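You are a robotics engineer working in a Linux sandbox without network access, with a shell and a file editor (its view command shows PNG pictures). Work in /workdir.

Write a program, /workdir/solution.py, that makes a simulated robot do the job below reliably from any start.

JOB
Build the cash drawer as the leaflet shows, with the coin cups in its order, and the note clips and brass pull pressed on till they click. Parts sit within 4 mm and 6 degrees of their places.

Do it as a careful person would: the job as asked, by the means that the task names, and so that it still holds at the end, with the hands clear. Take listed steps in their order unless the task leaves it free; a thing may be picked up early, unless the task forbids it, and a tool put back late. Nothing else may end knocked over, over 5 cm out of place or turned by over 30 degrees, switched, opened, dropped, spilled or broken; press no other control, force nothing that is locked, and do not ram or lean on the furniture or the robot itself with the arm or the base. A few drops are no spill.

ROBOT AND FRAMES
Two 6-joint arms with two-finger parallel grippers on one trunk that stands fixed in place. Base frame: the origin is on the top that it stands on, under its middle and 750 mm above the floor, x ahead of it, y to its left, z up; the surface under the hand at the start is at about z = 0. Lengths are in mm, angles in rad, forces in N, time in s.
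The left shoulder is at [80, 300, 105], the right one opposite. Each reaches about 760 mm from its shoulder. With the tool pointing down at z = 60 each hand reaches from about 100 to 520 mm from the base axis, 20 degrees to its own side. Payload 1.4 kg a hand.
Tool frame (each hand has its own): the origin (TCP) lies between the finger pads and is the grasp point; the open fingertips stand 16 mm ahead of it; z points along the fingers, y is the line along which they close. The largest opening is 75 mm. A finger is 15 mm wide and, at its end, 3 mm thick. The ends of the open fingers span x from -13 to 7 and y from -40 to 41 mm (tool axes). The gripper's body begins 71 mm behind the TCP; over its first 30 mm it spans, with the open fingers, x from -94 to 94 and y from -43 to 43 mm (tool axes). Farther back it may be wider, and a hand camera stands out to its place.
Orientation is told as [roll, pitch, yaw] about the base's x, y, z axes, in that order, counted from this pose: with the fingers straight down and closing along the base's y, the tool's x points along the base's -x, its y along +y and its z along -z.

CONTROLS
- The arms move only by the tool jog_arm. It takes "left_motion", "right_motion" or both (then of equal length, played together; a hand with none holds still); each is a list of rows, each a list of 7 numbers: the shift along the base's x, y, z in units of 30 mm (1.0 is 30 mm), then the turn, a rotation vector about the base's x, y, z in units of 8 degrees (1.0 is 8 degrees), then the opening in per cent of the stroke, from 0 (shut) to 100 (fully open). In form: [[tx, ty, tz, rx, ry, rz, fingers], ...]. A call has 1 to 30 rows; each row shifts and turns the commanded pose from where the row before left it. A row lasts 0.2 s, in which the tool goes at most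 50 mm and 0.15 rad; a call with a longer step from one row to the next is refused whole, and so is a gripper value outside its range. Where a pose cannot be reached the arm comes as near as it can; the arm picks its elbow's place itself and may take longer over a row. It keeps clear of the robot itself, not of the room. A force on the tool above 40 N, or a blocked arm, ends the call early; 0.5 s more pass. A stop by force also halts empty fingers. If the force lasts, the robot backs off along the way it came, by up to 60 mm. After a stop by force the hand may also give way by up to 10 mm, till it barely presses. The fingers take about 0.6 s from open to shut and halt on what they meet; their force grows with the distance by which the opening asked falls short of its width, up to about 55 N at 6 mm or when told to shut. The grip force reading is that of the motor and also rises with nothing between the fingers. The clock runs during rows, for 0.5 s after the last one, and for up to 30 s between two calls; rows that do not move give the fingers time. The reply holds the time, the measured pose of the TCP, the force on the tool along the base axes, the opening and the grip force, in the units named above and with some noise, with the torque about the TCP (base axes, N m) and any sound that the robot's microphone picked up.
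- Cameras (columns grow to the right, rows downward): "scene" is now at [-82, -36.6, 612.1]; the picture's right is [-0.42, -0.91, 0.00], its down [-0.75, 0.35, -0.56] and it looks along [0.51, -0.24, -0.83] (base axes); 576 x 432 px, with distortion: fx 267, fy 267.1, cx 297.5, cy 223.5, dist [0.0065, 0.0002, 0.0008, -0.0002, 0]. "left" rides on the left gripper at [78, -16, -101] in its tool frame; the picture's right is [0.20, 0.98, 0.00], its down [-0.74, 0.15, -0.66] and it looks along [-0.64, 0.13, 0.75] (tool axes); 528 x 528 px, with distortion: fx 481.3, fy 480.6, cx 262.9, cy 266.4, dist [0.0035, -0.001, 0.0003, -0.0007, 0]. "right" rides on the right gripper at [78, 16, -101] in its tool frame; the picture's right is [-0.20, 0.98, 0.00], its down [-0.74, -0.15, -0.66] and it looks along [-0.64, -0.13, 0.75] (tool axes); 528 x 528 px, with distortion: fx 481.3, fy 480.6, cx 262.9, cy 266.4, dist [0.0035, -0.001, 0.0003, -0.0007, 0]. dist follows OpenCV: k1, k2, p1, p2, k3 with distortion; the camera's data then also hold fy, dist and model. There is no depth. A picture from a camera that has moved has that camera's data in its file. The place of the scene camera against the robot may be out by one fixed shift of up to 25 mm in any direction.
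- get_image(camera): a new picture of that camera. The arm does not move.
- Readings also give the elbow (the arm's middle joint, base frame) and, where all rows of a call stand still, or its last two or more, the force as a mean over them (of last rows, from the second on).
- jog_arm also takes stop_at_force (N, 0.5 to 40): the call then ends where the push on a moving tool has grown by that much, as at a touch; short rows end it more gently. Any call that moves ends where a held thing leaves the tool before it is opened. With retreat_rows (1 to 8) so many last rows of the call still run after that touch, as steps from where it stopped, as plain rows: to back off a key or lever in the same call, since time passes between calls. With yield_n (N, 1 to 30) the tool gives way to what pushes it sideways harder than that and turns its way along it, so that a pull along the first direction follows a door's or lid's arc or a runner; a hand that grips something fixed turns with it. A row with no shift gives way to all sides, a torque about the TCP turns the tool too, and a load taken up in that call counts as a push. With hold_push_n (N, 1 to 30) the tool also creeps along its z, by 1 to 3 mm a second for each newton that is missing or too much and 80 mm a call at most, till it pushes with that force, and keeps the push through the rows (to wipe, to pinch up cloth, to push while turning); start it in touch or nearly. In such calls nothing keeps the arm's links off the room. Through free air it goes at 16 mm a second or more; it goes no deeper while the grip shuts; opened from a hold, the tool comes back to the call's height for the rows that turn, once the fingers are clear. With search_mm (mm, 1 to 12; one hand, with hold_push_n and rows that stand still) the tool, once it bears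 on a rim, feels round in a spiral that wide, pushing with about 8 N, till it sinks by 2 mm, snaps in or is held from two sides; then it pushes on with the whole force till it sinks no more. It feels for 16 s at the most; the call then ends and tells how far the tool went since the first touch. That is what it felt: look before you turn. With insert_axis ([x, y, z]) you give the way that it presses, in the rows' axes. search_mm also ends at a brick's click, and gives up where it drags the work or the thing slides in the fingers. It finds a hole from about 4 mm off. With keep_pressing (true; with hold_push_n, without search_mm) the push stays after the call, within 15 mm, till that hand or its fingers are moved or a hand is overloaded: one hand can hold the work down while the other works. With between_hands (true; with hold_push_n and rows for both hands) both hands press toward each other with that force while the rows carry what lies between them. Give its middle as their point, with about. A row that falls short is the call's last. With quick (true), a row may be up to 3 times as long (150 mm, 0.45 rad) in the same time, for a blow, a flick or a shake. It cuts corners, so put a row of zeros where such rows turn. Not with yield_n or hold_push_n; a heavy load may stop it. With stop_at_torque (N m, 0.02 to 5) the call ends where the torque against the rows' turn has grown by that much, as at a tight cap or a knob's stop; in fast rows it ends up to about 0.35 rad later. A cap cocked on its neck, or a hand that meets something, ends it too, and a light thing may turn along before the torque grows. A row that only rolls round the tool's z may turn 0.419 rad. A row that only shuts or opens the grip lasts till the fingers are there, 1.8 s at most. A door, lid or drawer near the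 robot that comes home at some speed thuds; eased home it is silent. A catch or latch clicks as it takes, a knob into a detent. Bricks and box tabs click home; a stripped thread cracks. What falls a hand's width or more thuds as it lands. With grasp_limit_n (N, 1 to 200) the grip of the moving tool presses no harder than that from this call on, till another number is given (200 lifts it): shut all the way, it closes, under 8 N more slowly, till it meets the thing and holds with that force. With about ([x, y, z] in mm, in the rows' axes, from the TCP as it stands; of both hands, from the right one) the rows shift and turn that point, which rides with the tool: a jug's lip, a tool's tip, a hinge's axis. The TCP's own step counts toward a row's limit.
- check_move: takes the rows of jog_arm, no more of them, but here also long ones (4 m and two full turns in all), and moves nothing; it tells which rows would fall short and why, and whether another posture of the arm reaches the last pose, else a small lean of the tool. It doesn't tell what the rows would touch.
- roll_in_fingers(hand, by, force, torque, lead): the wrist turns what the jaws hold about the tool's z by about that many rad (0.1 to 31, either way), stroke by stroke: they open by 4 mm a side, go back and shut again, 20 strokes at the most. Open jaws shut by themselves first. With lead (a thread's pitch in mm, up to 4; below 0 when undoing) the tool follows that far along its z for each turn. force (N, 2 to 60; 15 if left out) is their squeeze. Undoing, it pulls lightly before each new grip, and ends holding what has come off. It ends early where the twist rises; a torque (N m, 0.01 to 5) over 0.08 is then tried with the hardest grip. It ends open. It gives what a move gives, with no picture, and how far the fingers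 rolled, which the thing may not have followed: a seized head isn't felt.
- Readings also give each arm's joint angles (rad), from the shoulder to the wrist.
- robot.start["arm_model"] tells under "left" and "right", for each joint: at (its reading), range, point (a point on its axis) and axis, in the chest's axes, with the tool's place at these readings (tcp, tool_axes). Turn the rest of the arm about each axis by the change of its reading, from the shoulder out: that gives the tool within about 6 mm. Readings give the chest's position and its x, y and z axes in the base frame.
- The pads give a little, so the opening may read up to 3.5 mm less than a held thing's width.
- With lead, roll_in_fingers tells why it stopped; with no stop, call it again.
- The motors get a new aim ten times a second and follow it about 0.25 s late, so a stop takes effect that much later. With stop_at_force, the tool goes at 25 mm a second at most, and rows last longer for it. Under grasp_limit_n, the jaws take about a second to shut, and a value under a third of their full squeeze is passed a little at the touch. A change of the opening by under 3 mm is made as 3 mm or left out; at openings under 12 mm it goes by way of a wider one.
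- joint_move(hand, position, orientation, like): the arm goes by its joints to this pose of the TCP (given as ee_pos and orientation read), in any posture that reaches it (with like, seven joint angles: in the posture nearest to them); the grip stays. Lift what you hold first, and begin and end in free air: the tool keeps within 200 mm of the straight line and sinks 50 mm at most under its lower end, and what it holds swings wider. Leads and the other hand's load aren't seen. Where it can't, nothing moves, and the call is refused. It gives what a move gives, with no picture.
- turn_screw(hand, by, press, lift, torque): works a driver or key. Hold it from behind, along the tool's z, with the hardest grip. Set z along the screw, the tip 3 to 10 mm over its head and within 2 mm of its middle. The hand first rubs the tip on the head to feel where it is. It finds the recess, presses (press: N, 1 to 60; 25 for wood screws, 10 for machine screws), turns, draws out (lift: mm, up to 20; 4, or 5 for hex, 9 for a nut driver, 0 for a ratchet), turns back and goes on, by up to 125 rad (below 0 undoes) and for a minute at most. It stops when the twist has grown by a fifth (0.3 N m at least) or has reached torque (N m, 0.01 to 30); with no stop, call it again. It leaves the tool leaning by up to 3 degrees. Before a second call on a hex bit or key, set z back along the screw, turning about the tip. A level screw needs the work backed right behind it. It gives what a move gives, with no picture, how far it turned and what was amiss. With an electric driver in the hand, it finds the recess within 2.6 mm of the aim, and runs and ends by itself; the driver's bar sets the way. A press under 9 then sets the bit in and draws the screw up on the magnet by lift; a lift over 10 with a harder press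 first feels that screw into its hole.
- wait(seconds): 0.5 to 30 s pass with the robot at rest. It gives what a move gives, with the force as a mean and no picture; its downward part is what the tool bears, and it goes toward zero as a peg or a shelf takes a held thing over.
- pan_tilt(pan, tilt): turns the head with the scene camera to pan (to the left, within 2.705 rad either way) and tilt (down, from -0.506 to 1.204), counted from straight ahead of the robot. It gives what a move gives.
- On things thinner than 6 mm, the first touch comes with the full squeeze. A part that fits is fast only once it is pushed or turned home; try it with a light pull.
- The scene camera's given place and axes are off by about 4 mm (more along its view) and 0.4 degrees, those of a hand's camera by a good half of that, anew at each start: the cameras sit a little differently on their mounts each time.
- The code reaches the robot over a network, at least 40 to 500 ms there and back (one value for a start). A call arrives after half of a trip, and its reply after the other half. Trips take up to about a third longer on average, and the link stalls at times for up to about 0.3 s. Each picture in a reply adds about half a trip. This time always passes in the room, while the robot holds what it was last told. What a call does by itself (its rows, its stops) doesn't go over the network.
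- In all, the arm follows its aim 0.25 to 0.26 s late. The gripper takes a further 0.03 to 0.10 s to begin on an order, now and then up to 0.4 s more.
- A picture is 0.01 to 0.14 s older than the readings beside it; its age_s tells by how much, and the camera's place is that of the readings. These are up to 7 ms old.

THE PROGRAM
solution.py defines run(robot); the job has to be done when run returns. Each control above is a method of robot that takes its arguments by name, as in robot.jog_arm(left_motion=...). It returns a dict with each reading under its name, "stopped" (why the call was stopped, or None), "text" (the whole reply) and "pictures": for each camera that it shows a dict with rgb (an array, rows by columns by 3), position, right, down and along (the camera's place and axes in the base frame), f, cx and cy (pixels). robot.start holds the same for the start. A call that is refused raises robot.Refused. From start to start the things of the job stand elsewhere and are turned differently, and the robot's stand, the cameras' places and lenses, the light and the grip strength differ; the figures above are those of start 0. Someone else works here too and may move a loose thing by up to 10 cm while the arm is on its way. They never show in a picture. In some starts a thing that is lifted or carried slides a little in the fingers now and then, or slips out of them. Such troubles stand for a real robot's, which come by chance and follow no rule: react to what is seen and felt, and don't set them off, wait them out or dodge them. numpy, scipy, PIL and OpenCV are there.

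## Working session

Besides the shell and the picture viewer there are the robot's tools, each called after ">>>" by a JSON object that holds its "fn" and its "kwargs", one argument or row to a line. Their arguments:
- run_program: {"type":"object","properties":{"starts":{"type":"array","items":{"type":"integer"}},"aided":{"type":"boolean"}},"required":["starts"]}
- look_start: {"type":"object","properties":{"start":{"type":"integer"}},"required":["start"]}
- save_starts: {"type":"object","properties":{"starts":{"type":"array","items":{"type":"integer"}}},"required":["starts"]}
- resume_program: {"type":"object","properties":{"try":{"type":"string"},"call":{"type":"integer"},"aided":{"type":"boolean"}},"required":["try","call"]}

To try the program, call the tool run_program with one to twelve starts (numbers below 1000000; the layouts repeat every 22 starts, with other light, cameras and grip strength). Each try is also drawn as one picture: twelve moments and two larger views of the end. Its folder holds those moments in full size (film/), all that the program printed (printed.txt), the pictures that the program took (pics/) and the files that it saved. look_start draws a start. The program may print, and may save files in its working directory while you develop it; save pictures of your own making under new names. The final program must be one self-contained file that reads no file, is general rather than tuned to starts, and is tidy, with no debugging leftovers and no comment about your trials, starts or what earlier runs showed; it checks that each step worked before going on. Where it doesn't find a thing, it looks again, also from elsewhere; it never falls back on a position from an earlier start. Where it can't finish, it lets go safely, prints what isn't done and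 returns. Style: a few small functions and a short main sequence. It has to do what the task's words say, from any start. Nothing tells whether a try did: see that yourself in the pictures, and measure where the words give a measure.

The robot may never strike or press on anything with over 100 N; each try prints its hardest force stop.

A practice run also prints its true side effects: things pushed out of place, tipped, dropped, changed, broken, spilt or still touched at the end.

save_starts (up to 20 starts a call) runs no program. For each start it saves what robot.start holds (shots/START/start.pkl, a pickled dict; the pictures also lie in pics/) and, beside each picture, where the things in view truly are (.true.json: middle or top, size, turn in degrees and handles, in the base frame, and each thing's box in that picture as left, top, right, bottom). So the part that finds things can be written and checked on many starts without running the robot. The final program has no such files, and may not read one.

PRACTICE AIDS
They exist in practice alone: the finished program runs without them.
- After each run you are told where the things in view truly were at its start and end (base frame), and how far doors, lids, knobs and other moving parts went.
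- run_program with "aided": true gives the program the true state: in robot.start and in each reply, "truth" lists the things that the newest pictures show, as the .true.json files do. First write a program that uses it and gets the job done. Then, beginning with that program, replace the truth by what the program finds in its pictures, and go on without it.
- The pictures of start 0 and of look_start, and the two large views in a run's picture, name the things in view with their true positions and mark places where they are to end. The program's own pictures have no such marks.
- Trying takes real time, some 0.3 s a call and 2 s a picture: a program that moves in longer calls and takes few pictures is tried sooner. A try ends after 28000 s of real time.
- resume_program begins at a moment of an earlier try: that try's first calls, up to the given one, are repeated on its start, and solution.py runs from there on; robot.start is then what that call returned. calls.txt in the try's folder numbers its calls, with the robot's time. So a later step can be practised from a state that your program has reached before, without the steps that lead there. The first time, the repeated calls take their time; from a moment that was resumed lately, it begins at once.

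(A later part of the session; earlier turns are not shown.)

```bash
cd /workdir && cat src/a_geometry.py src/b_parts.py src/c_arm.py
```

```text
"""Builds the cash drawer of the leaflet with two arms.

Every thing is a solid model whose edges are matched to the camera pictures. One Kalman filter
holds the places of all things, the cameras and the errors of the arms. Lengths are in mm.
"""
import itertools
import re
from contextlib import suppress
from functools import lru_cache
from types import SimpleNamespace

import cv2
import numpy as np
from scipy.optimize import linear_sum_assignment
from scipy.spatial import ConvexHull
from scipy.spatial.transform import Rotation


class Trouble(Exception):
    """A step did not work."""


class Lost(Trouble):
    """A part is nowhere to be seen."""


class Stopped(Trouble):
    """The robot ended a move early."""


# ---------------------------------------------------------------- poses and solids

def pose(x=0, y=0, z=0, roll=0, pitch=0, yaw=0):
    """A 4x4 pose from a place and angles in degrees."""
    T = np.eye(4)
    T[:3, :3] = Rotation.from_euler('xyz', [roll, pitch, yaw], degrees=True).as_matrix()
    T[:3, 3] = x, y, z
    return T


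def from_twist(twist):
    """Poses from shifts and rotation vectors."""
    twist = np.array(twist, float)
    T = np.broadcast_to(np.eye(4), twist.shape[:-1] + (4, 4)).copy()
    T[..., :3, :3] = Rotation.from_rotvec(twist[..., 3:]).as_matrix()
    T[..., :3, 3] = twist[..., :3]
    return T


def to_twist(T):
    return np.r_[T[:3, 3], Rotation.from_matrix(T[:3, :3]).as_rotvec()]


def inv(T):
    return np.linalg.inv(T)


def turn_between(T, other):
    """The angle between two poses, in degrees."""
    return np.degrees(norm(to_twist(inv(T) @ other)[3:]))


def apply(T, points):
    return np.asarray(points, float) @ np.swapaxes(T[..., :3, :3], -1, -2) + T[..., None, :3, 3]


def skew(v):
    return np.cross(np.eye(3), v)


def adjoint(T):
    R = T[:3, :3]
    return np.block([[R, skew(T[:3, 3]) @ R], [np.zeros((3, 3)), R]])


def norm(v):
    return np.linalg.norm(v, axis=-1)


def box(x0, x1, y0, y1, z0, z1):
    return np.array(list(itertools.product((x0, x1), (y0, y1), (z0, z1))), float)


def rod(a, b, radius, sides=8):
    a, b = np.array(a, float), np.array(b, float)
    u, v = np.linalg.svd([b - a])[2][1:]
    turn = np.arange(sides)[:, None] * 2 * np.pi / sides
    ring = radius * (u * np.cos(turn) + v * np.sin(turn))
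    return np.r_[a + ring, b + ring]


def mirrored(*solids):
    return [np.array(solid) * [1, side, 1] for solid in solids for side in (1, -1)]


class Shape:
    """A union of convex solids, with flat marks drawn on it."""

    def __init__(self, solids, marks=()):
        self.solids = [np.array(corners, float) for corners in solids]
        self.planes, edges = [], []
        for corners in self.solids:
            planes = ConvexHull(corners).equations
            planes = planes[np.unique(planes.round(3) + 0.0, axis=0, return_index=True)[1]]
            on = (np.abs(corners @ planes[:, :3].T + planes[:, 3]) < 0.02).astype(int)
            self.planes.append(planes)
            edges += list(corners[np.argwhere(np.triu(on @ on.T, 1) >= 2)])
        self.solid_edges = len(edges)
        for mark in marks:
            edges += list(np.stack([mark, np.roll(mark, 1, axis=0)], axis=1))
        self.edges = np.array(edges, float)
        self.corners = np.vstack(self.solids)
        self.middle = (self.corners.min(0) + self.corners.max(0)) / 2
        self.radius = norm(self.corners - self.middle).max()
        self.skins = {}

    def edge_pieces(self, step):
        """Middles and half-lengths of pieces of the edges, and the edge that each is on."""
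        start, run = self.edges[:, 0], self.edges[:, 1] - self.edges[:, 0]
        count = np.maximum(1, np.round(norm(run) / step)).astype(int)
        edge = np.repeat(np.arange(len(count)), count)
        share = (np.concatenate([np.arange(n) for n in count]) + 0.5) / count[edge]
        return start[edge] + run[edge] * share[:, None], (run / count[:, None])[edge] / 2, edge

    def gap(self, points, far=30.0):
        """Distance of points from the shape, negative inside it and at most `far`."""
        gaps = np.full(points.shape[:-1], far)
        near = (np.abs(points - self.middle) < np.ptp(self.corners, axis=0) / 2 + far).all(-1)
        if near.any():
            gaps[near] = np.min([(planes[:, :3] @ points[near].T + planes[:, 3:]).max(0) for planes in self.planes], 0)
        return np.minimum(gaps, far)

    def skin(self, step):
        """Points all over the surface, about a step apart."""
        if step not in self.skins:
            points = [self.corners]
            for corners in self.solids:
                for a, b, c in corners[ConvexHull(corners).simplices]:
                    n = int(max(norm([a - b, b - c, c - a])) / step * 1.5) + 1
                    i, j = np.nonzero(np.add.outer(np.arange(n + 1), np.arange(n + 1)) <= n)
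                    points.append(a + np.outer(i / n, b - a) + np.outer(j / n, c - a))
            points = np.vstack(points)
            self.skins[step] = points[np.unique(np.floor(points / step), axis=0, return_index=True)[1]]
        return self.skins[step]


# ---------------------------------------------------------------- the things of the job
# In each thing's own frame x points to the drawer's back, y to its left and z up.

def case_shape():
    def tail(z, x, neck, wide):
        return [[-103.5, 141 + s * neck, z] for s in (1, -1)] + [[x, 141 + s * wide, z] for s in (1, -1)]
    return Shape([box(-103.5, 111.5, -140, 140, 0, 8)] + mirrored(
        box(-103.5, 111.5, 140, 147, 0, 60), box(-103.5, -45.8, 135, 140, 8, 60),
        box(-39.2, 86.65, 135, 140, 8, 60), box(99.35, 111.5, 135, 140, 8, 60),
        tail(0, -111.5, 4, 6) + tail(56, -111.5, 4, 6), tail(56, -111.5, 4, 6) + tail(60, -108.4, 2.4, 4.4)))


def rack_shape():
    teeth = (-112, -94), (-86, -56), (-48, -18), (-10, 21), (35, 70), (90, 112.5)
    return Shape([box(-112, 112.5, -94, 94, 0, 6)] + mirrored(*(box(*tooth, 71, 85, 6, 16.8) for tooth in teeth)))


def back_shape():
    holes = [box(-3.15, 3.15, y - 3.15, y + 3.15, 26, 26)[[0, 2, 6, 4]] for y in (-92, 0, 92)]
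    return Shape([box(-2.1, 6, -139, 139, -26, 26), box(-6, -2.1, -42.7, 42.7, -26, 26)]
                 + mirrored(box(-6, -2.1, 49.3, 139, -26, 26)), holes)


def slab(axis, half, *outline):
    """A prism from an outline in the upright plane along x (axis 0) or y (axis 1)."""
    return [[(u, v, z), (v, u, z)][axis] for u, z in outline for v in (half, -half)]


def rail_shape():
    middle = slab(1, 3, (-42.5, -0.5), (42.5, -0.5), (42.5, 14), (41, 17), (-41, 17), (-42.5, 14))
    return Shape([box(-3, 3, -139, 139, -17, -0.5), middle]
                 + mirrored(slab(1, 3, (49.5, -0.5), (139, -0.5), (139, 17), (51, 17), (49.5, 14))))


def divider_shape():
    return Shape([slab(0, 3, (-96.5, -5.7), (-39.55, -5.7), (-39.55, -20), (-41.05, -23), (-96.5, -23)),
                  slab(0, 3, (96.5, -5.7), (-32.45, -5.7), (-32.45, -20), (-30.95, -23), (96.5, -23)),
                  box(-96.5, 96.5, -3, 3, -5.7, 11), slab(0, 3, (-28, 11), (96.5, 11), (96.5, 23), (-12, 23))])


def front_shape():
    sockets = [box(9, 9, y - 4.5, y + 4.5, -35, 19)[[0, 1, 3, 2]] for y in (-141, 141)]
    keyhole = rod([-9, 0, 0], [-10, 0, 0], 9, 12)[:12]
    return Shape([box(-9, 9, -158, 158, -35, 30)] + mirrored(box(-9, 9, 25.7, 158, 30, 35)), sockets + [keyhole])


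def cup_shape():
    def ring(a, b, cut, z):
        half = np.array([[a, b - cut, z], [a - cut, b, z], [cut - a, b, z], [-a, b - cut, z]])
        return np.r_[half, half * [-1, -1, 1]]
    rings = [ring(28, 21, 3, 30), ring(26, 19, 2, 30), ring(26.7, 19, 3, 0), ring(24.7, 17, 2, 0)]
    walls = [np.vstack([r[[i - 1, i]] for r in rings]) for i in range(8)]
    return Shape(walls + [np.r_[rings[3], ring(24.7, 17, 2, 2)], box(25, 28, -14.2, 14.2, 30, 54)])


def clip_shape():
    head = np.r_[box(-6.5, 6.5, -12, 12, 1.5, 17.1), box(-5.6, 5.6, -12.9, 12.9, 1.5, 17.1), box(-5.6, 5.6, -12, 12, 0.6, 18)]
    peg = np.r_[box(-2.9, 2.9, -2.9, 2.9, -7.3, 0.6), box(-1.5, 1.5, -1.5, 1.5, -10.4, -10.4)[::2]]
    wire = [-6.5, 9.1, 8.2], [-21.1, 9.1, 7.3], [-81.7, 9.1, -46.1]
    return Shape([head, peg, rod([-81.7, -12.8, -46.1], [-81.7, 12.8, -46.1], 3.9, 12)]
                 + mirrored(rod(*wire[:2], 0.8, 4), rod(*wire[1:], 0.8, 4)))


def pull_shape():
    return Shape([box(-11.6, 11.6, -25, 25, 0, 2.2), box(9.2, 11.6, -25, 25, -16.3, 0),
                  box(-11.6, -9.2, -25, 25, -14.1, 0), box(-24, -9.2, -25, 25, -16.3, -14.1)])


def leaflet_shape():
    cells = [box(0, 0, y, y + 102, z, z + 89) for y in (-204, -102, 0, 102) for z in (96, 185)]
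    cells += [box(0, 0, y, y + 204, 7, 96) for y in (-204, 0)]
    return Shape([apply(LEAFLET_FACE, box(0, 2, -213.5, 213.5, 0, 304))], [apply(LEAFLET_FACE, c[[0, 1, 3, 2]]) for c in cells])


@lru_cache(maxsize=None)
def finger_shape(opening, grow=0.0):
    def section(z, x0, x1, inner, outer):
        return [[x, opening / 2 + y, z] for x in (x0 - grow, x1 + grow) for y in (inner - grow / 4, outer + grow)]
    cuts = [section(15.5 + grow, -5, 5.6, 0, 2.6), section(-14.5, -26, 6, 0, 7.2),
            section(-36, -50, 6.2, 1.2, 16), section(-51, -95, 6.3, 2, 21.5), section(-70, -95, 6.3, 2, 24)]
    slider = box(-95, 10, -opening / 2 - 25, opening / 2 + 25, -80, -65)
    return Shape(mirrored(*(a + b for a, b in zip(cuts, cuts[1:]))) + [slider])


def grasps(place, width, tilts, shifts=(0,), back=0, cost=0.0, seats=True, squeeze=200):
    """Grasps that close along the y of `place` and come down its z, tilted about y, shifted along x and drawn back.

    seats: whether the part can be fitted with them; squeeze: the most that the fingers may press, in N.
    """
    return [SimpleNamespace(pose=place @ pose(shift, pitch=tilt) @ pose(z=back, yaw=flip) @ TOOL_DOWN, width=width,
                            cost=cost + (shift / 25) ** 2, seats=seats, squeeze=squeeze)
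            for tilt in tilts for shift in shifts for flip in (0, 180)]


def side_grasps(places, width, depth, shifts=(0,), squeeze=200):
    """Grasps for a part that has fallen over, with the fingertips going `depth` past each place."""
    backs = {tilt: 15.5 + (5.6 * abs(np.sin(np.radians(tilt))) - depth) / np.cos(np.radians(tilt)) for tilt in range(-30, 31, 15)}
    return [grasp for place in places for tilt, back in backs.items()
            for grasp in grasps(place, width, [tilt], shifts, back, seats=False, squeeze=squeeze)]


def both_sides(place):
    return [place @ side for side in ON_SIDES]


class Kind:
    """A sort of thing.

    rests: the ways it can lie on the table, the upright one first; propped: ways it may lie on something.
    entry: the height over its place at which it first meets the drawer; slack: the x at which it has most room there, and farther in.
    lumps: the solids that bear its colour, if not all; stride: how far apart to feel for its way in.
    """

    def __init__(self, shape, weight=0.0, holds=(), rests=(), entry=0, propped=(), lumps=(), slack=(0, 0), stride=2.1, clicks=False):
        self.shape, self.weight, self.grasps = shape, weight, holds
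        self.entry, self.slack, self.stride, self.clicks = entry, slack, stride, clicks
        self.rests, self.propped = [pose(z=-apply(rest, shape.corners)[:, 2].min()) @ rest for rest in rests], list(propped)
        self.lumps = [shape.solids[k] for k in lumps] or [shape.corners]
        self.painted = Shape([shape.solids[k] for k in lumps] or shape.solids)


TOOL_DOWN = pose(pitch=180)
LEAFLET_FACE = pose(pitch=32.3)
LEANS = range(-24, 25, 8)
UPRIGHT, ON_SIDES, ON_ENDS = [pose()], [pose(roll=90), pose(roll=-90)], [pose(pitch=90), pose(pitch=-90)]
JIG = Kind(Shape([box(112.8, 127.8, -69.5, 69.5, 0, 11.5), box(-119.5, -104.5, -69.5, 69.5, 0, 5.4)]
                 + mirrored(box(-68.3, 68.3, 148.1, 163.1, 0, 11.5))))
CASE = Kind(case_shape())
RACK = Kind(rack_shape())
HOLDER = Kind(Shape([box(-7, 7, -70, 70, 0, 51), box(-58, -42, -134.5, -79.5, 0, 30)]))
LEAFLET = Kind(leaflet_shape())
BACK = Kind(back_shape(), 1.1,
            grasps(pose(z=12, yaw=90), 12, LEANS, (-20, 0, 20)) + side_grasps(both_sides(pose(yaw=90)), 52, 4, (-20, 20)),
            UPRIGHT + ON_ENDS, 52)
RAIL = Kind(rail_shape(), 0.35,
            grasps(pose(z=6, yaw=90), 6, LEANS, (-20, 0, 20)) + side_grasps(both_sides(pose(yaw=90)), 34, 2.3, (-20, 20)),
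            UPRIGHT + ON_ENDS, 52)
DIVIDER = Kind(divider_shape(), 0.3, grasps(pose(-16, z=10), 6, LEANS, (0, 8)) + side_grasps(both_sides(pose(28)), 46, 2.3),
               UPRIGHT + ON_SIDES, 52, slack=(0.5, 2.5))
FRONT = Kind(front_shape(), 2.7,
             grasps(pose(z=16, yaw=90), 18, LEANS, (-15, 0, 15)) + side_grasps(both_sides(pose(z=-2.5, yaw=90)), 65, 6, (-17, 17)),
             UPRIGHT + ON_ENDS, 54, slack=(-1.3, -0.6), stride=0.9)
CUP = Kind(cup_shape(), 0.15,
           grasps(pose(26.5, z=52, yaw=90), 3, LEANS) + grasps(pose(26.5, z=52, yaw=90), 3, (-48, -36, 36, 48), cost=2, seats=False)
           + grasps(pose(z=26), 43, range(-45, 46, 15), cost=4, seats=False, squeeze=20)
           + side_grasps(both_sides(pose(z=12, pitch=90)), 55, 0, squeeze=20)
           + side_grasps([pose(z=12, pitch=pitch) for pitch in (90, 180, -90)], 40, 2, squeeze=20),
           UPRIGHT + ON_SIDES + ON_ENDS + [pose(pitch=204)], 68, slack=(0.3, -0.6))
CLIP = Kind(clip_shape(), 0.15,
            grasps(pose(z=19), 25.6, range(-40, 33, 8)) + side_grasps(both_sides(pose(-81.7, 0, -46.1, pitch=-41)), 7.8, 7)
            + side_grasps([pose(-81.7, 0, -46.1, pitch=-25.7)], 25.6, 2),
            [pose(pitch=25.7)] + ON_SIDES + [pose(pitch=219)], 10.4, [pose(z=50)], lumps=(0, 2), slack=(1.2, 1.2), clicks=True)
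PULL = Kind(pull_shape(), 0.4,
            grasps(pose(z=5, yaw=90), 23.2, range(-40, 41, 8), (-12, 0, 12)) + grasps(pose(-5, z=4), 50, LEANS, cost=2)
            + side_grasps([pose(-8, z=-5, pitch=180), pose(z=-3, pitch=-90)], 50, 6) + side_grasps(both_sides(pose(z=-3, pitch=90)), 23.2, -16),
            UPRIGHT + ON_ENDS[:1] + [pose(pitch=180), pose(pitch=-53)] + ON_SIDES, 21.3, [pose(z=32)], clicks=True)

HAND = Shape([box(-95, 12, -44, 44, -101, -71), rod([-44, 0, -101], [-44, 0, -190], 40), box(68, 104, -34, 34, -128, -92),
              box(-10, 68, -24, 24, -145, -105)])
DRAWER = Shape([box(-140, 128, -165, 165, 0, 76)])
STAND = Shape([rod([0, 0, 0], [0, 0, 25], 55), rod([0, 0, 0], [-135, 0, 560], 30)] + mirrored(box(22, 98, 196, 404, 0, 3)))
BENCHES = Shape([box(158, 600, 62, 1200, 70, 101), box(240, 600, 62, 1200, 0, 190),
                 box(100, 155, 420, 1200, 0, 44), box(62, 155, 390, 1200, 0, 18)])


# ---------------------------------------------------------------- the filter

class Filter:
    """Kalman filter over small corrections to all poses and calibrations."""

    SIZE = 192

    def __init__(self):
        self.x, self.cov, self.used = np.zeros(self.SIZE), np.zeros((self.SIZE, self.SIZE)), 0

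    def add(self, sigma):
        slots = slice(self.used, self.used + len(sigma))
< truncated lines 324-332 >
...a):
        """Takes in that a quantity, which depends on the state by `slope`, is `error` more than was thought."""
        link = self.cov @ slope
        gain = link / (slope @ link + sigma ** 2)
        self.x, self.cov = self.x + gain * error, self.cov - np.outer(gain, link)

    def fade(self, slots, keep, sigma):
        """Lets a passing error forget its past."""
        self.x[slots] *= keep
        self.cov[slots] *= keep
        self.cov[:, slots] *= keep
        self.cov[slots, slots] += np.eye(slots.stop - slots.start) * sigma ** 2 * (1 - keep ** 2)


def spread(sigma, about=np.eye(4)):
    """Covariance of a pose from doubts (mm, degrees) along the axes of a frame that rides on it."""
    A = adjoint(about) * np.r_[sigma[:3], np.radians(sigma[3:])]
    return A @ A.T


class Node:
    """An estimated pose, in the world or on a parent."""

    def __init__(self, kalman):
        self.kalman, self.slots = kalman, kalman.add(np.zeros(6))
        self.base, self.parent = np.eye(4), None

    def put(self, local, cov, parent=None):
        self.base, self.parent = local, parent
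        self.kalman.reset(self.slots, cov)
        return self

    def doubt(self, cov):
        self.kalman.cov[self.slots, self.slots] += cov

    @property
    def local(self):
        return self.base @ from_twist(self.kalman.x[self.slots])

    @property
    def pose(self):
        return self.parent.pose @ self.local if self.parent else self.local

    def jacobian(self):
        J = adjoint(inv(self.local)) @ self.parent.jacobian() if self.parent else np.zeros((6, Filter.SIZE))
        J[:, self.slots] += np.eye(6)
        return J


# ---------------------------------------------------------------- the arms

JOINTS = [0, 1, 3, 4, 5, 6]
STIFFNESS = np.array([80, 80, 80, 10, 10, 10]) * 1000.0
PLAY = 0.0025
ORIGIN = SimpleNamespace(pose=np.eye(4))


def picture_pose(picture):
    u, _, v = np.linalg.svd(np.array([picture[key] for key in ('right', 'down', 'along')], float).T)
    T = pose(*picture['position'])
    T[:3, :3] = u @ v
    return T


class Arm:
    """Kinematics, calibration and motion of one arm. `q` is read, `command` is what was asked."""

    def __init__(self, robot, side, kalman):
        self.robot, self.side, self.kalman = robot, side, kalman
        model, chest = robot.start['arm_model'][side], np.array(robot.start['chest position'])
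        self.home, self.limits, axes, points = (np.array(model[key])[JOINTS] for key in ('at', 'range', 'axis', 'point'))
        self.limits += np.outer([0.012] * 5 + [0.035], [1, -1])  # the robot shifts an aim that is at a joint's end
        self.limits[2, 0] = 0.45  # a straighter elbow loses control of the reach
        self.axes, self.points = axes / norm(axes)[:, None], points + chest
        self.column = Shape([rod(self.points[0] * [1, 1, 0], self.points[0] * [1, 1, 0] + [0, 0, 415], 55)])
        self.screws = np.zeros((6, 4, 4))
        for screw, axis, point in zip(self.screws, self.axes, self.points):
            screw[:3] = np.c_[skew(axis), np.cross(point, axis)]
        self.tool = pose(*(model['tcp'] + chest))
        self.tool[:3, :3] = Rotation.from_matrix(np.transpose(model['tool_axes'])).as_matrix()
        self.usual = np.array([0, 0.3, 1.5, 1.25, 1.57, 0])
        self.shift, self.offset, self.scale, self.play = (kalman.add(np.zeros(n)) for n in (3, 6, 6, 6))
        self.forget()
        self.lags, self.sense = np.array([[0] * 6, [4, 14, 11, 11, 11, 10], [-5, -20, -16, -11, -11, -11]]) / 1000, np.zeros(6, int)
        self.q, self.load, self.grasp, self.other, self.clicked = self.home, None, None, None, False
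        self.read(robot.start)
        self.command, self.grip, self.squeeze = self.q, min(100, self.width / 0.75), 200
        self.mount = inv(self.forward(self.q, raw=True)) @ picture_pose(robot.start['pictures'][side])
        self.camera = Node(kalman).put(self.mount, spread([1.5, 1.5, 2, 0.25, 0.25, 0.25]), self)

    def forget(self):
        """Starts the calibration afresh: the joints may be out by degrees, yet the tool by millimetres only."""
        link = np.eye(21)
        link[:3, 3:9] = -self.rates(self.usual, raw=True)[1][:3]
        link *= [7, 7, 6, 0.02, 0.02, 0.03, 0.06, 0.05, 0.05, 0.004, 0.012, 0.008, 0.008, 0.004, 0.004] + [PLAY] * 6
        self.kalman.reset(slice(self.shift.start, self.play.stop), link @ link.T)

    def chain(self, q, raw=False):
        """Tool poses, joint axes and points on them; with the calibration unless raw."""
        x = self.kalman.x * (not raw)
        turn = q + x[self.offset] + x[self.play] + x[self.scale] * (q - self.usual) - self.home
        T, axes, points = pose(*x[self.shift]), [], []
        for j, screw in enumerate(self.screws):
            angle = turn[..., j, None, None]
            T = T @ (np.eye(4) + np.sin(angle) * screw + (1 - np.cos(angle)) * (screw @ screw))
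            axes.append(T[..., :3, :3] @ self.axes[j])
            points.append(T[..., :3, :3] @ self.points[j] + T[..., :3, 3])
        return T @ self.tool, np.stack(axes, -2), np.stack(points, -2)

    def forward(self, q, raw=False):
        return self.chain(q, raw)[0]

    def rates(self, q, raw=False):
        """Tool poses, and the tool's speed and spin for each joint."""
        T, axes, points = self.chain(q, raw)
        return T, np.concatenate([np.cross(axes, T[..., None, :3, 3] - points), axes], -1).swapaxes(-1, -2)

    @property
    def pose(self):
        return self.forward(self.q)

    def jacobian(self):
        T, rates = self.rates(self.q)
        J = np.zeros((6, Filter.SIZE))
        J[:3, self.shift] = np.eye(3)
        J[:, self.offset] = J[:, self.play] = rates
        J[:, self.scale] = rates * (self.q - self.usual)
        return np.kron(np.eye(2), T[:3, :3].T) @ J

    def first_guess(self, T):
        q = np.broadcast_to(self.usual, T.shape[:-2] + (6,)).copy()
        wrist = T[..., :3, 3] - 165 * T[..., :3, 2] - self.points[0]
        q[..., 0] = np.arctan2(wrist[..., 1], wrist[..., 0]) * self.axes[0, 2]
        R = inv(self.forward(q)) @ T
        twist = np.arctan2(R[..., 1, 0] - R[..., 0, 1], R[..., 0, 0] + R[..., 1, 1])
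        q[..., 5] = twist * (self.axes[5] @ self.tool[:3, 2])
        return q

    def solve(self, T, q=None, margin=0.025, lever=200, raw=False):
        """Joint angles nearest to tool poses, and the miss in mm; a radian counts as `lever` mm."""
        q = self.first_guess(T) if q is None else np.broadcast_to(q, T.shape[:-2] + (6,))
        low, high = self.limits[:, 0] + margin, self.limits[:, 1] - margin
        for _ in range(16):
            now, J = self.rates(q, raw)
            turn = np.cross(now[..., :3, :3], T[..., :3, :3], axis=-2).sum(-1) / 2
            error = np.concatenate([T[..., :3, 3] - now[..., :3, 3], turn * lever], -1)[..., None]
            J[..., 3:, :] *= lever
            free = np.ones(q.shape, bool)
            for _ in range(2):
                A = (J * free[..., None, :]).swapaxes(-1, -2)
                step = np.linalg.solve(A @ A.swapaxes(-1, -2) + np.eye(6) * lever ** 2 / 400, A @ error)[..., 0]
                free &= ~((q >= high) & (step > 0) | (q <= low) & (step < 0))
            q = np.clip(q + step / np.maximum(1, np.abs(step).max(-1, keepdims=True) / 0.45), low, high)
            if np.abs(step).max() < 1e-4:
                break
        miss = self.forward(q, raw) - T
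        return q, np.sqrt((miss[..., :3, 3] ** 2).sum(-1) + (miss[..., :3, :3] ** 2).sum((-1, -2)) * lever ** 2 / 2)

    def read(self, reply):
        told = pose(*reply[self.side + '_ee_pos'], *np.degrees(reply[self.side + '_orientation'])) @ TOOL_DOWN
        q = self.solve(told, np.array(reply[self.side + '_joint angles'])[JOINTS], margin=-0.2, raw=True)[0]
        self.kalman.fade(self.play, np.exp(-np.abs(q - self.q).sum() / 1.2), PLAY)
        self.q, self.width = q, reply[self.side + '_grip_width']
        self.force = np.array(reply[self.side + '_wrist_force'])

    def send(self, commands, **options):
        """Plays joint commands as rows, rounded as the robot rounds them, and listens for what clicks home or pops out."""
        for first in range(0, len(commands), 30):
            batch = np.clip(commands[first:first + 30], *self.limits.T)
            T = self.forward(np.vstack([self.command, batch]), raw=True)
            turns = Rotation.from_matrix(T[1:, :3, :3] @ T[:-1, :3, :3].swapaxes(1, 2)).as_rotvec(degrees=True)
            shifts, turns = np.diff(T[:, :3, 3].round(1), axis=0), np.diff(turns.cumsum(0).round(2), axis=0, prepend=0)
            rows = np.c_[shifts / 30, turns / 8, np.full(len(batch), self.grip)]
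            try:
                reply = self.robot.jog_arm(**{self.side + '_motion': rows.tolist()}, **options)
            except self.robot.Refused as refusal:
                raise Trouble(f'a move was refused: {refusal}') from refusal
            self.read(reply)
            self.other.read(reply)
            self.command = self.q + self.lag(self.sense) if 'out of reach' in reply['text'] else batch[-1]
            for sound in re.findall('click|snap|pop', reply['text']):
                self.clicked = sound != 'pop'
            if reply['stopped']:
                self.command = self.q
                raise Stopped(f'the {self.side} arm was stopped: {reply["stopped"]}')
            if self.load and not self.grips():
                raise Trouble('it slipped out of the fingers')

    def anchor(self, q):
        """Goes by the joints to angles close by, after which the robot's aim is known exactly."""
        T = self.forward(q, raw=True)
        turn = Rotation.from_matrix((T @ inv(TOOL_DOWN))[:3, :3]).as_euler('xyz')
        with suppress(self.robot.Refused):
            self.read(self.robot.joint_move(hand=self.side, position=T[:3, 3].tolist(), orientation=turn.tolist(),
                                            like=np.insert(q, 2, 0).tolist()))
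            self.command = q

    def grips(self):
        """Whether the opening is that of the last grasp."""
        return max(1, self.grasp.width - 4) < self.width < self.grasp.width + 2

    def follow(self, way, speed=40, force=np.zeros(3), still=1, free=False):
        """Moves through joint angles, at most `speed` mm a row, leading each joint by its lag.

        A move that is `free` of all touch has to arrive, and teaches the lags.
        """
        way = np.vstack([self.q, way])
        way = way[np.r_[True, norm(np.diff(way, axis=0))[:-1] > 0.002, True]]
        way = np.delete(way, -2, 0) if len(way) > 2 and norm(way[-1] - way[-2]) < 0.002 else way
        T = self.forward(way)
        steps = np.diff(way, axis=0)
        rows = np.maximum(norm(np.diff(T[:, :3, 3], axis=0)) / speed, norm(steps) / min(0.1, speed / 300))
        clock = np.r_[0, np.cumsum(rows + 1e-9)]
        count = int(clock[-1]) + 2
        share = np.arange(1, count + 1) / count
        ease = min(1.0, 2.5 / count) / (2 * np.pi)
        times = (share - ease * np.sin(2 * np.pi * share)) * clock[-1]
        path = np.array([np.interp(times, clock, angles) for angles in way.T]).T
        commands, force = [], force + [0, 0, self.load.kind.weight if self.load else 0]
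        for q, step in zip(path, steps[np.clip(np.searchsorted(clock, times) - 1, 0, len(steps) - 1)]):
            self.sense = np.sign(step).astype(int) * (np.ptp(way, axis=0) > 0.002)
            commands.append(q + self.lag(self.sense) + self.rates(q)[1][:3].T @ force / STIFFNESS)
        self.send(self.evened(commands + commands[-1:] * still))
        if free:
            miss = way[-1] - self.q
            if np.abs(miss).max() > 0.08:
                raise Trouble(f'the {self.side} arm was held back')
            self.lags[self.sense, range(6)] += 0.2 * np.clip(miss, -0.012, 0.012) * (steps[-3:].sum(0) * self.sense > 0.005)

    def push(self, force=0):
        """Bears down with a force from where the tool is; with none, it eases off."""
        self.follow([self.q], force=np.array([0, 0, -force]), still=2)

    def lag(self, sense):
        """How far each joint trails its command when it turns this way."""
        return self.lags[sense, range(6)]

    def evened(self, commands):
        """Halves steps that are too long for a row."""
        path = np.vstack([self.command, commands])
        while True:
            T = self.forward(path, raw=True)
            shifts, turns = norm(np.diff(T[:, :3, 3], axis=0)), np.linalg.norm(np.diff(T[:, :3, :3], axis=0), axis=(1, 2)) / np.sqrt(2)
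            k = np.nonzero((shifts > 48) | (turns > 0.14) | (norm(np.diff(path, axis=0)) > 0.3))[0]
            if not len(k):
                return path[1:]
            path = np.insert(path, k + 1, (path[k] + path[k + 1]) / 2, axis=0)

    def line(self, T, speed=20, **options):
        """Moves the tool straight to a pose, or as near as the joints allow."""
        start = self.pose
        shift, turn = T[:3, 3] - start[:3, 3], to_twist(inv(start) @ T)[3:]
        share = np.linspace(0, 1, int(max(norm(shift) / 12, norm(turn) / 0.1)) + 2)[1:, None]
        poses = start @ from_twist(share * np.r_[0, 0, 0, turn])
        poses[:, :3, 3] += share * shift
        self.follow(self.solve(poses, self.q, margin=0.012, lever=100)[0], speed, **options)

    def settle(self, T, within=1.5, tries=3):
        """Nudges the joints till the tool reads as at the pose."""
        goal = self.solve(T, self.q, margin=0.012, lever=100)[0]
        for _ in range(tries):
            error = np.clip(goal - self.q, -0.04, 0.04)
            if norm(self.rates(self.q)[1] @ error * [1, 1, 0.6, 100, 100, 100]) < within:
                return
            sense = np.sign(error).astype(int) * (np.abs(error) > 0.002)
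            lead = np.where(sense == self.sense, np.clip(self.command - self.q, -0.04, 0.04), self.lag(sense))
            command = np.where(sense, self.q + 0.8 * error + lead, self.command)
            self.sense = np.where(sense, sense, self.sense)
            self.send(self.evened([(self.command + command) / 2, command]))

    def open(self, width, squeeze=200):
        """Sets the opening in mm and the limit of the grip's force, and waits for the fingers."""
        options = {} if squeeze == self.squeeze else {'grasp_limit_n': squeeze}
        self.grip, self.squeeze = float(np.clip(width / 0.75, 0, 100)), squeeze
        self.send([self.command] * 3, **options)

    def links(self, q):
        """Shoulder, elbow, the forearm's end and the wrist."""
        return self.chain(q)[2][..., 1:5, :]

    def solids(self):
        """The arm as it stands, as (node, shape) pairs."""
        joints = self.links(self.q)
        rods = [rod(a - (b - a) * 30 / norm(b - a), b + (b - a) * 30 / norm(b - a), 45) for a, b in zip(joints, joints[1:])]
        foot = rod(self.points[0] * [1, 1, 0], self.points[0] + [0, 0, 80], 55)
        return [(ORIGIN, Shape(rods + [foot])), (self, HAND), (self, finger_shape(round(self.width), 1.5))]
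```

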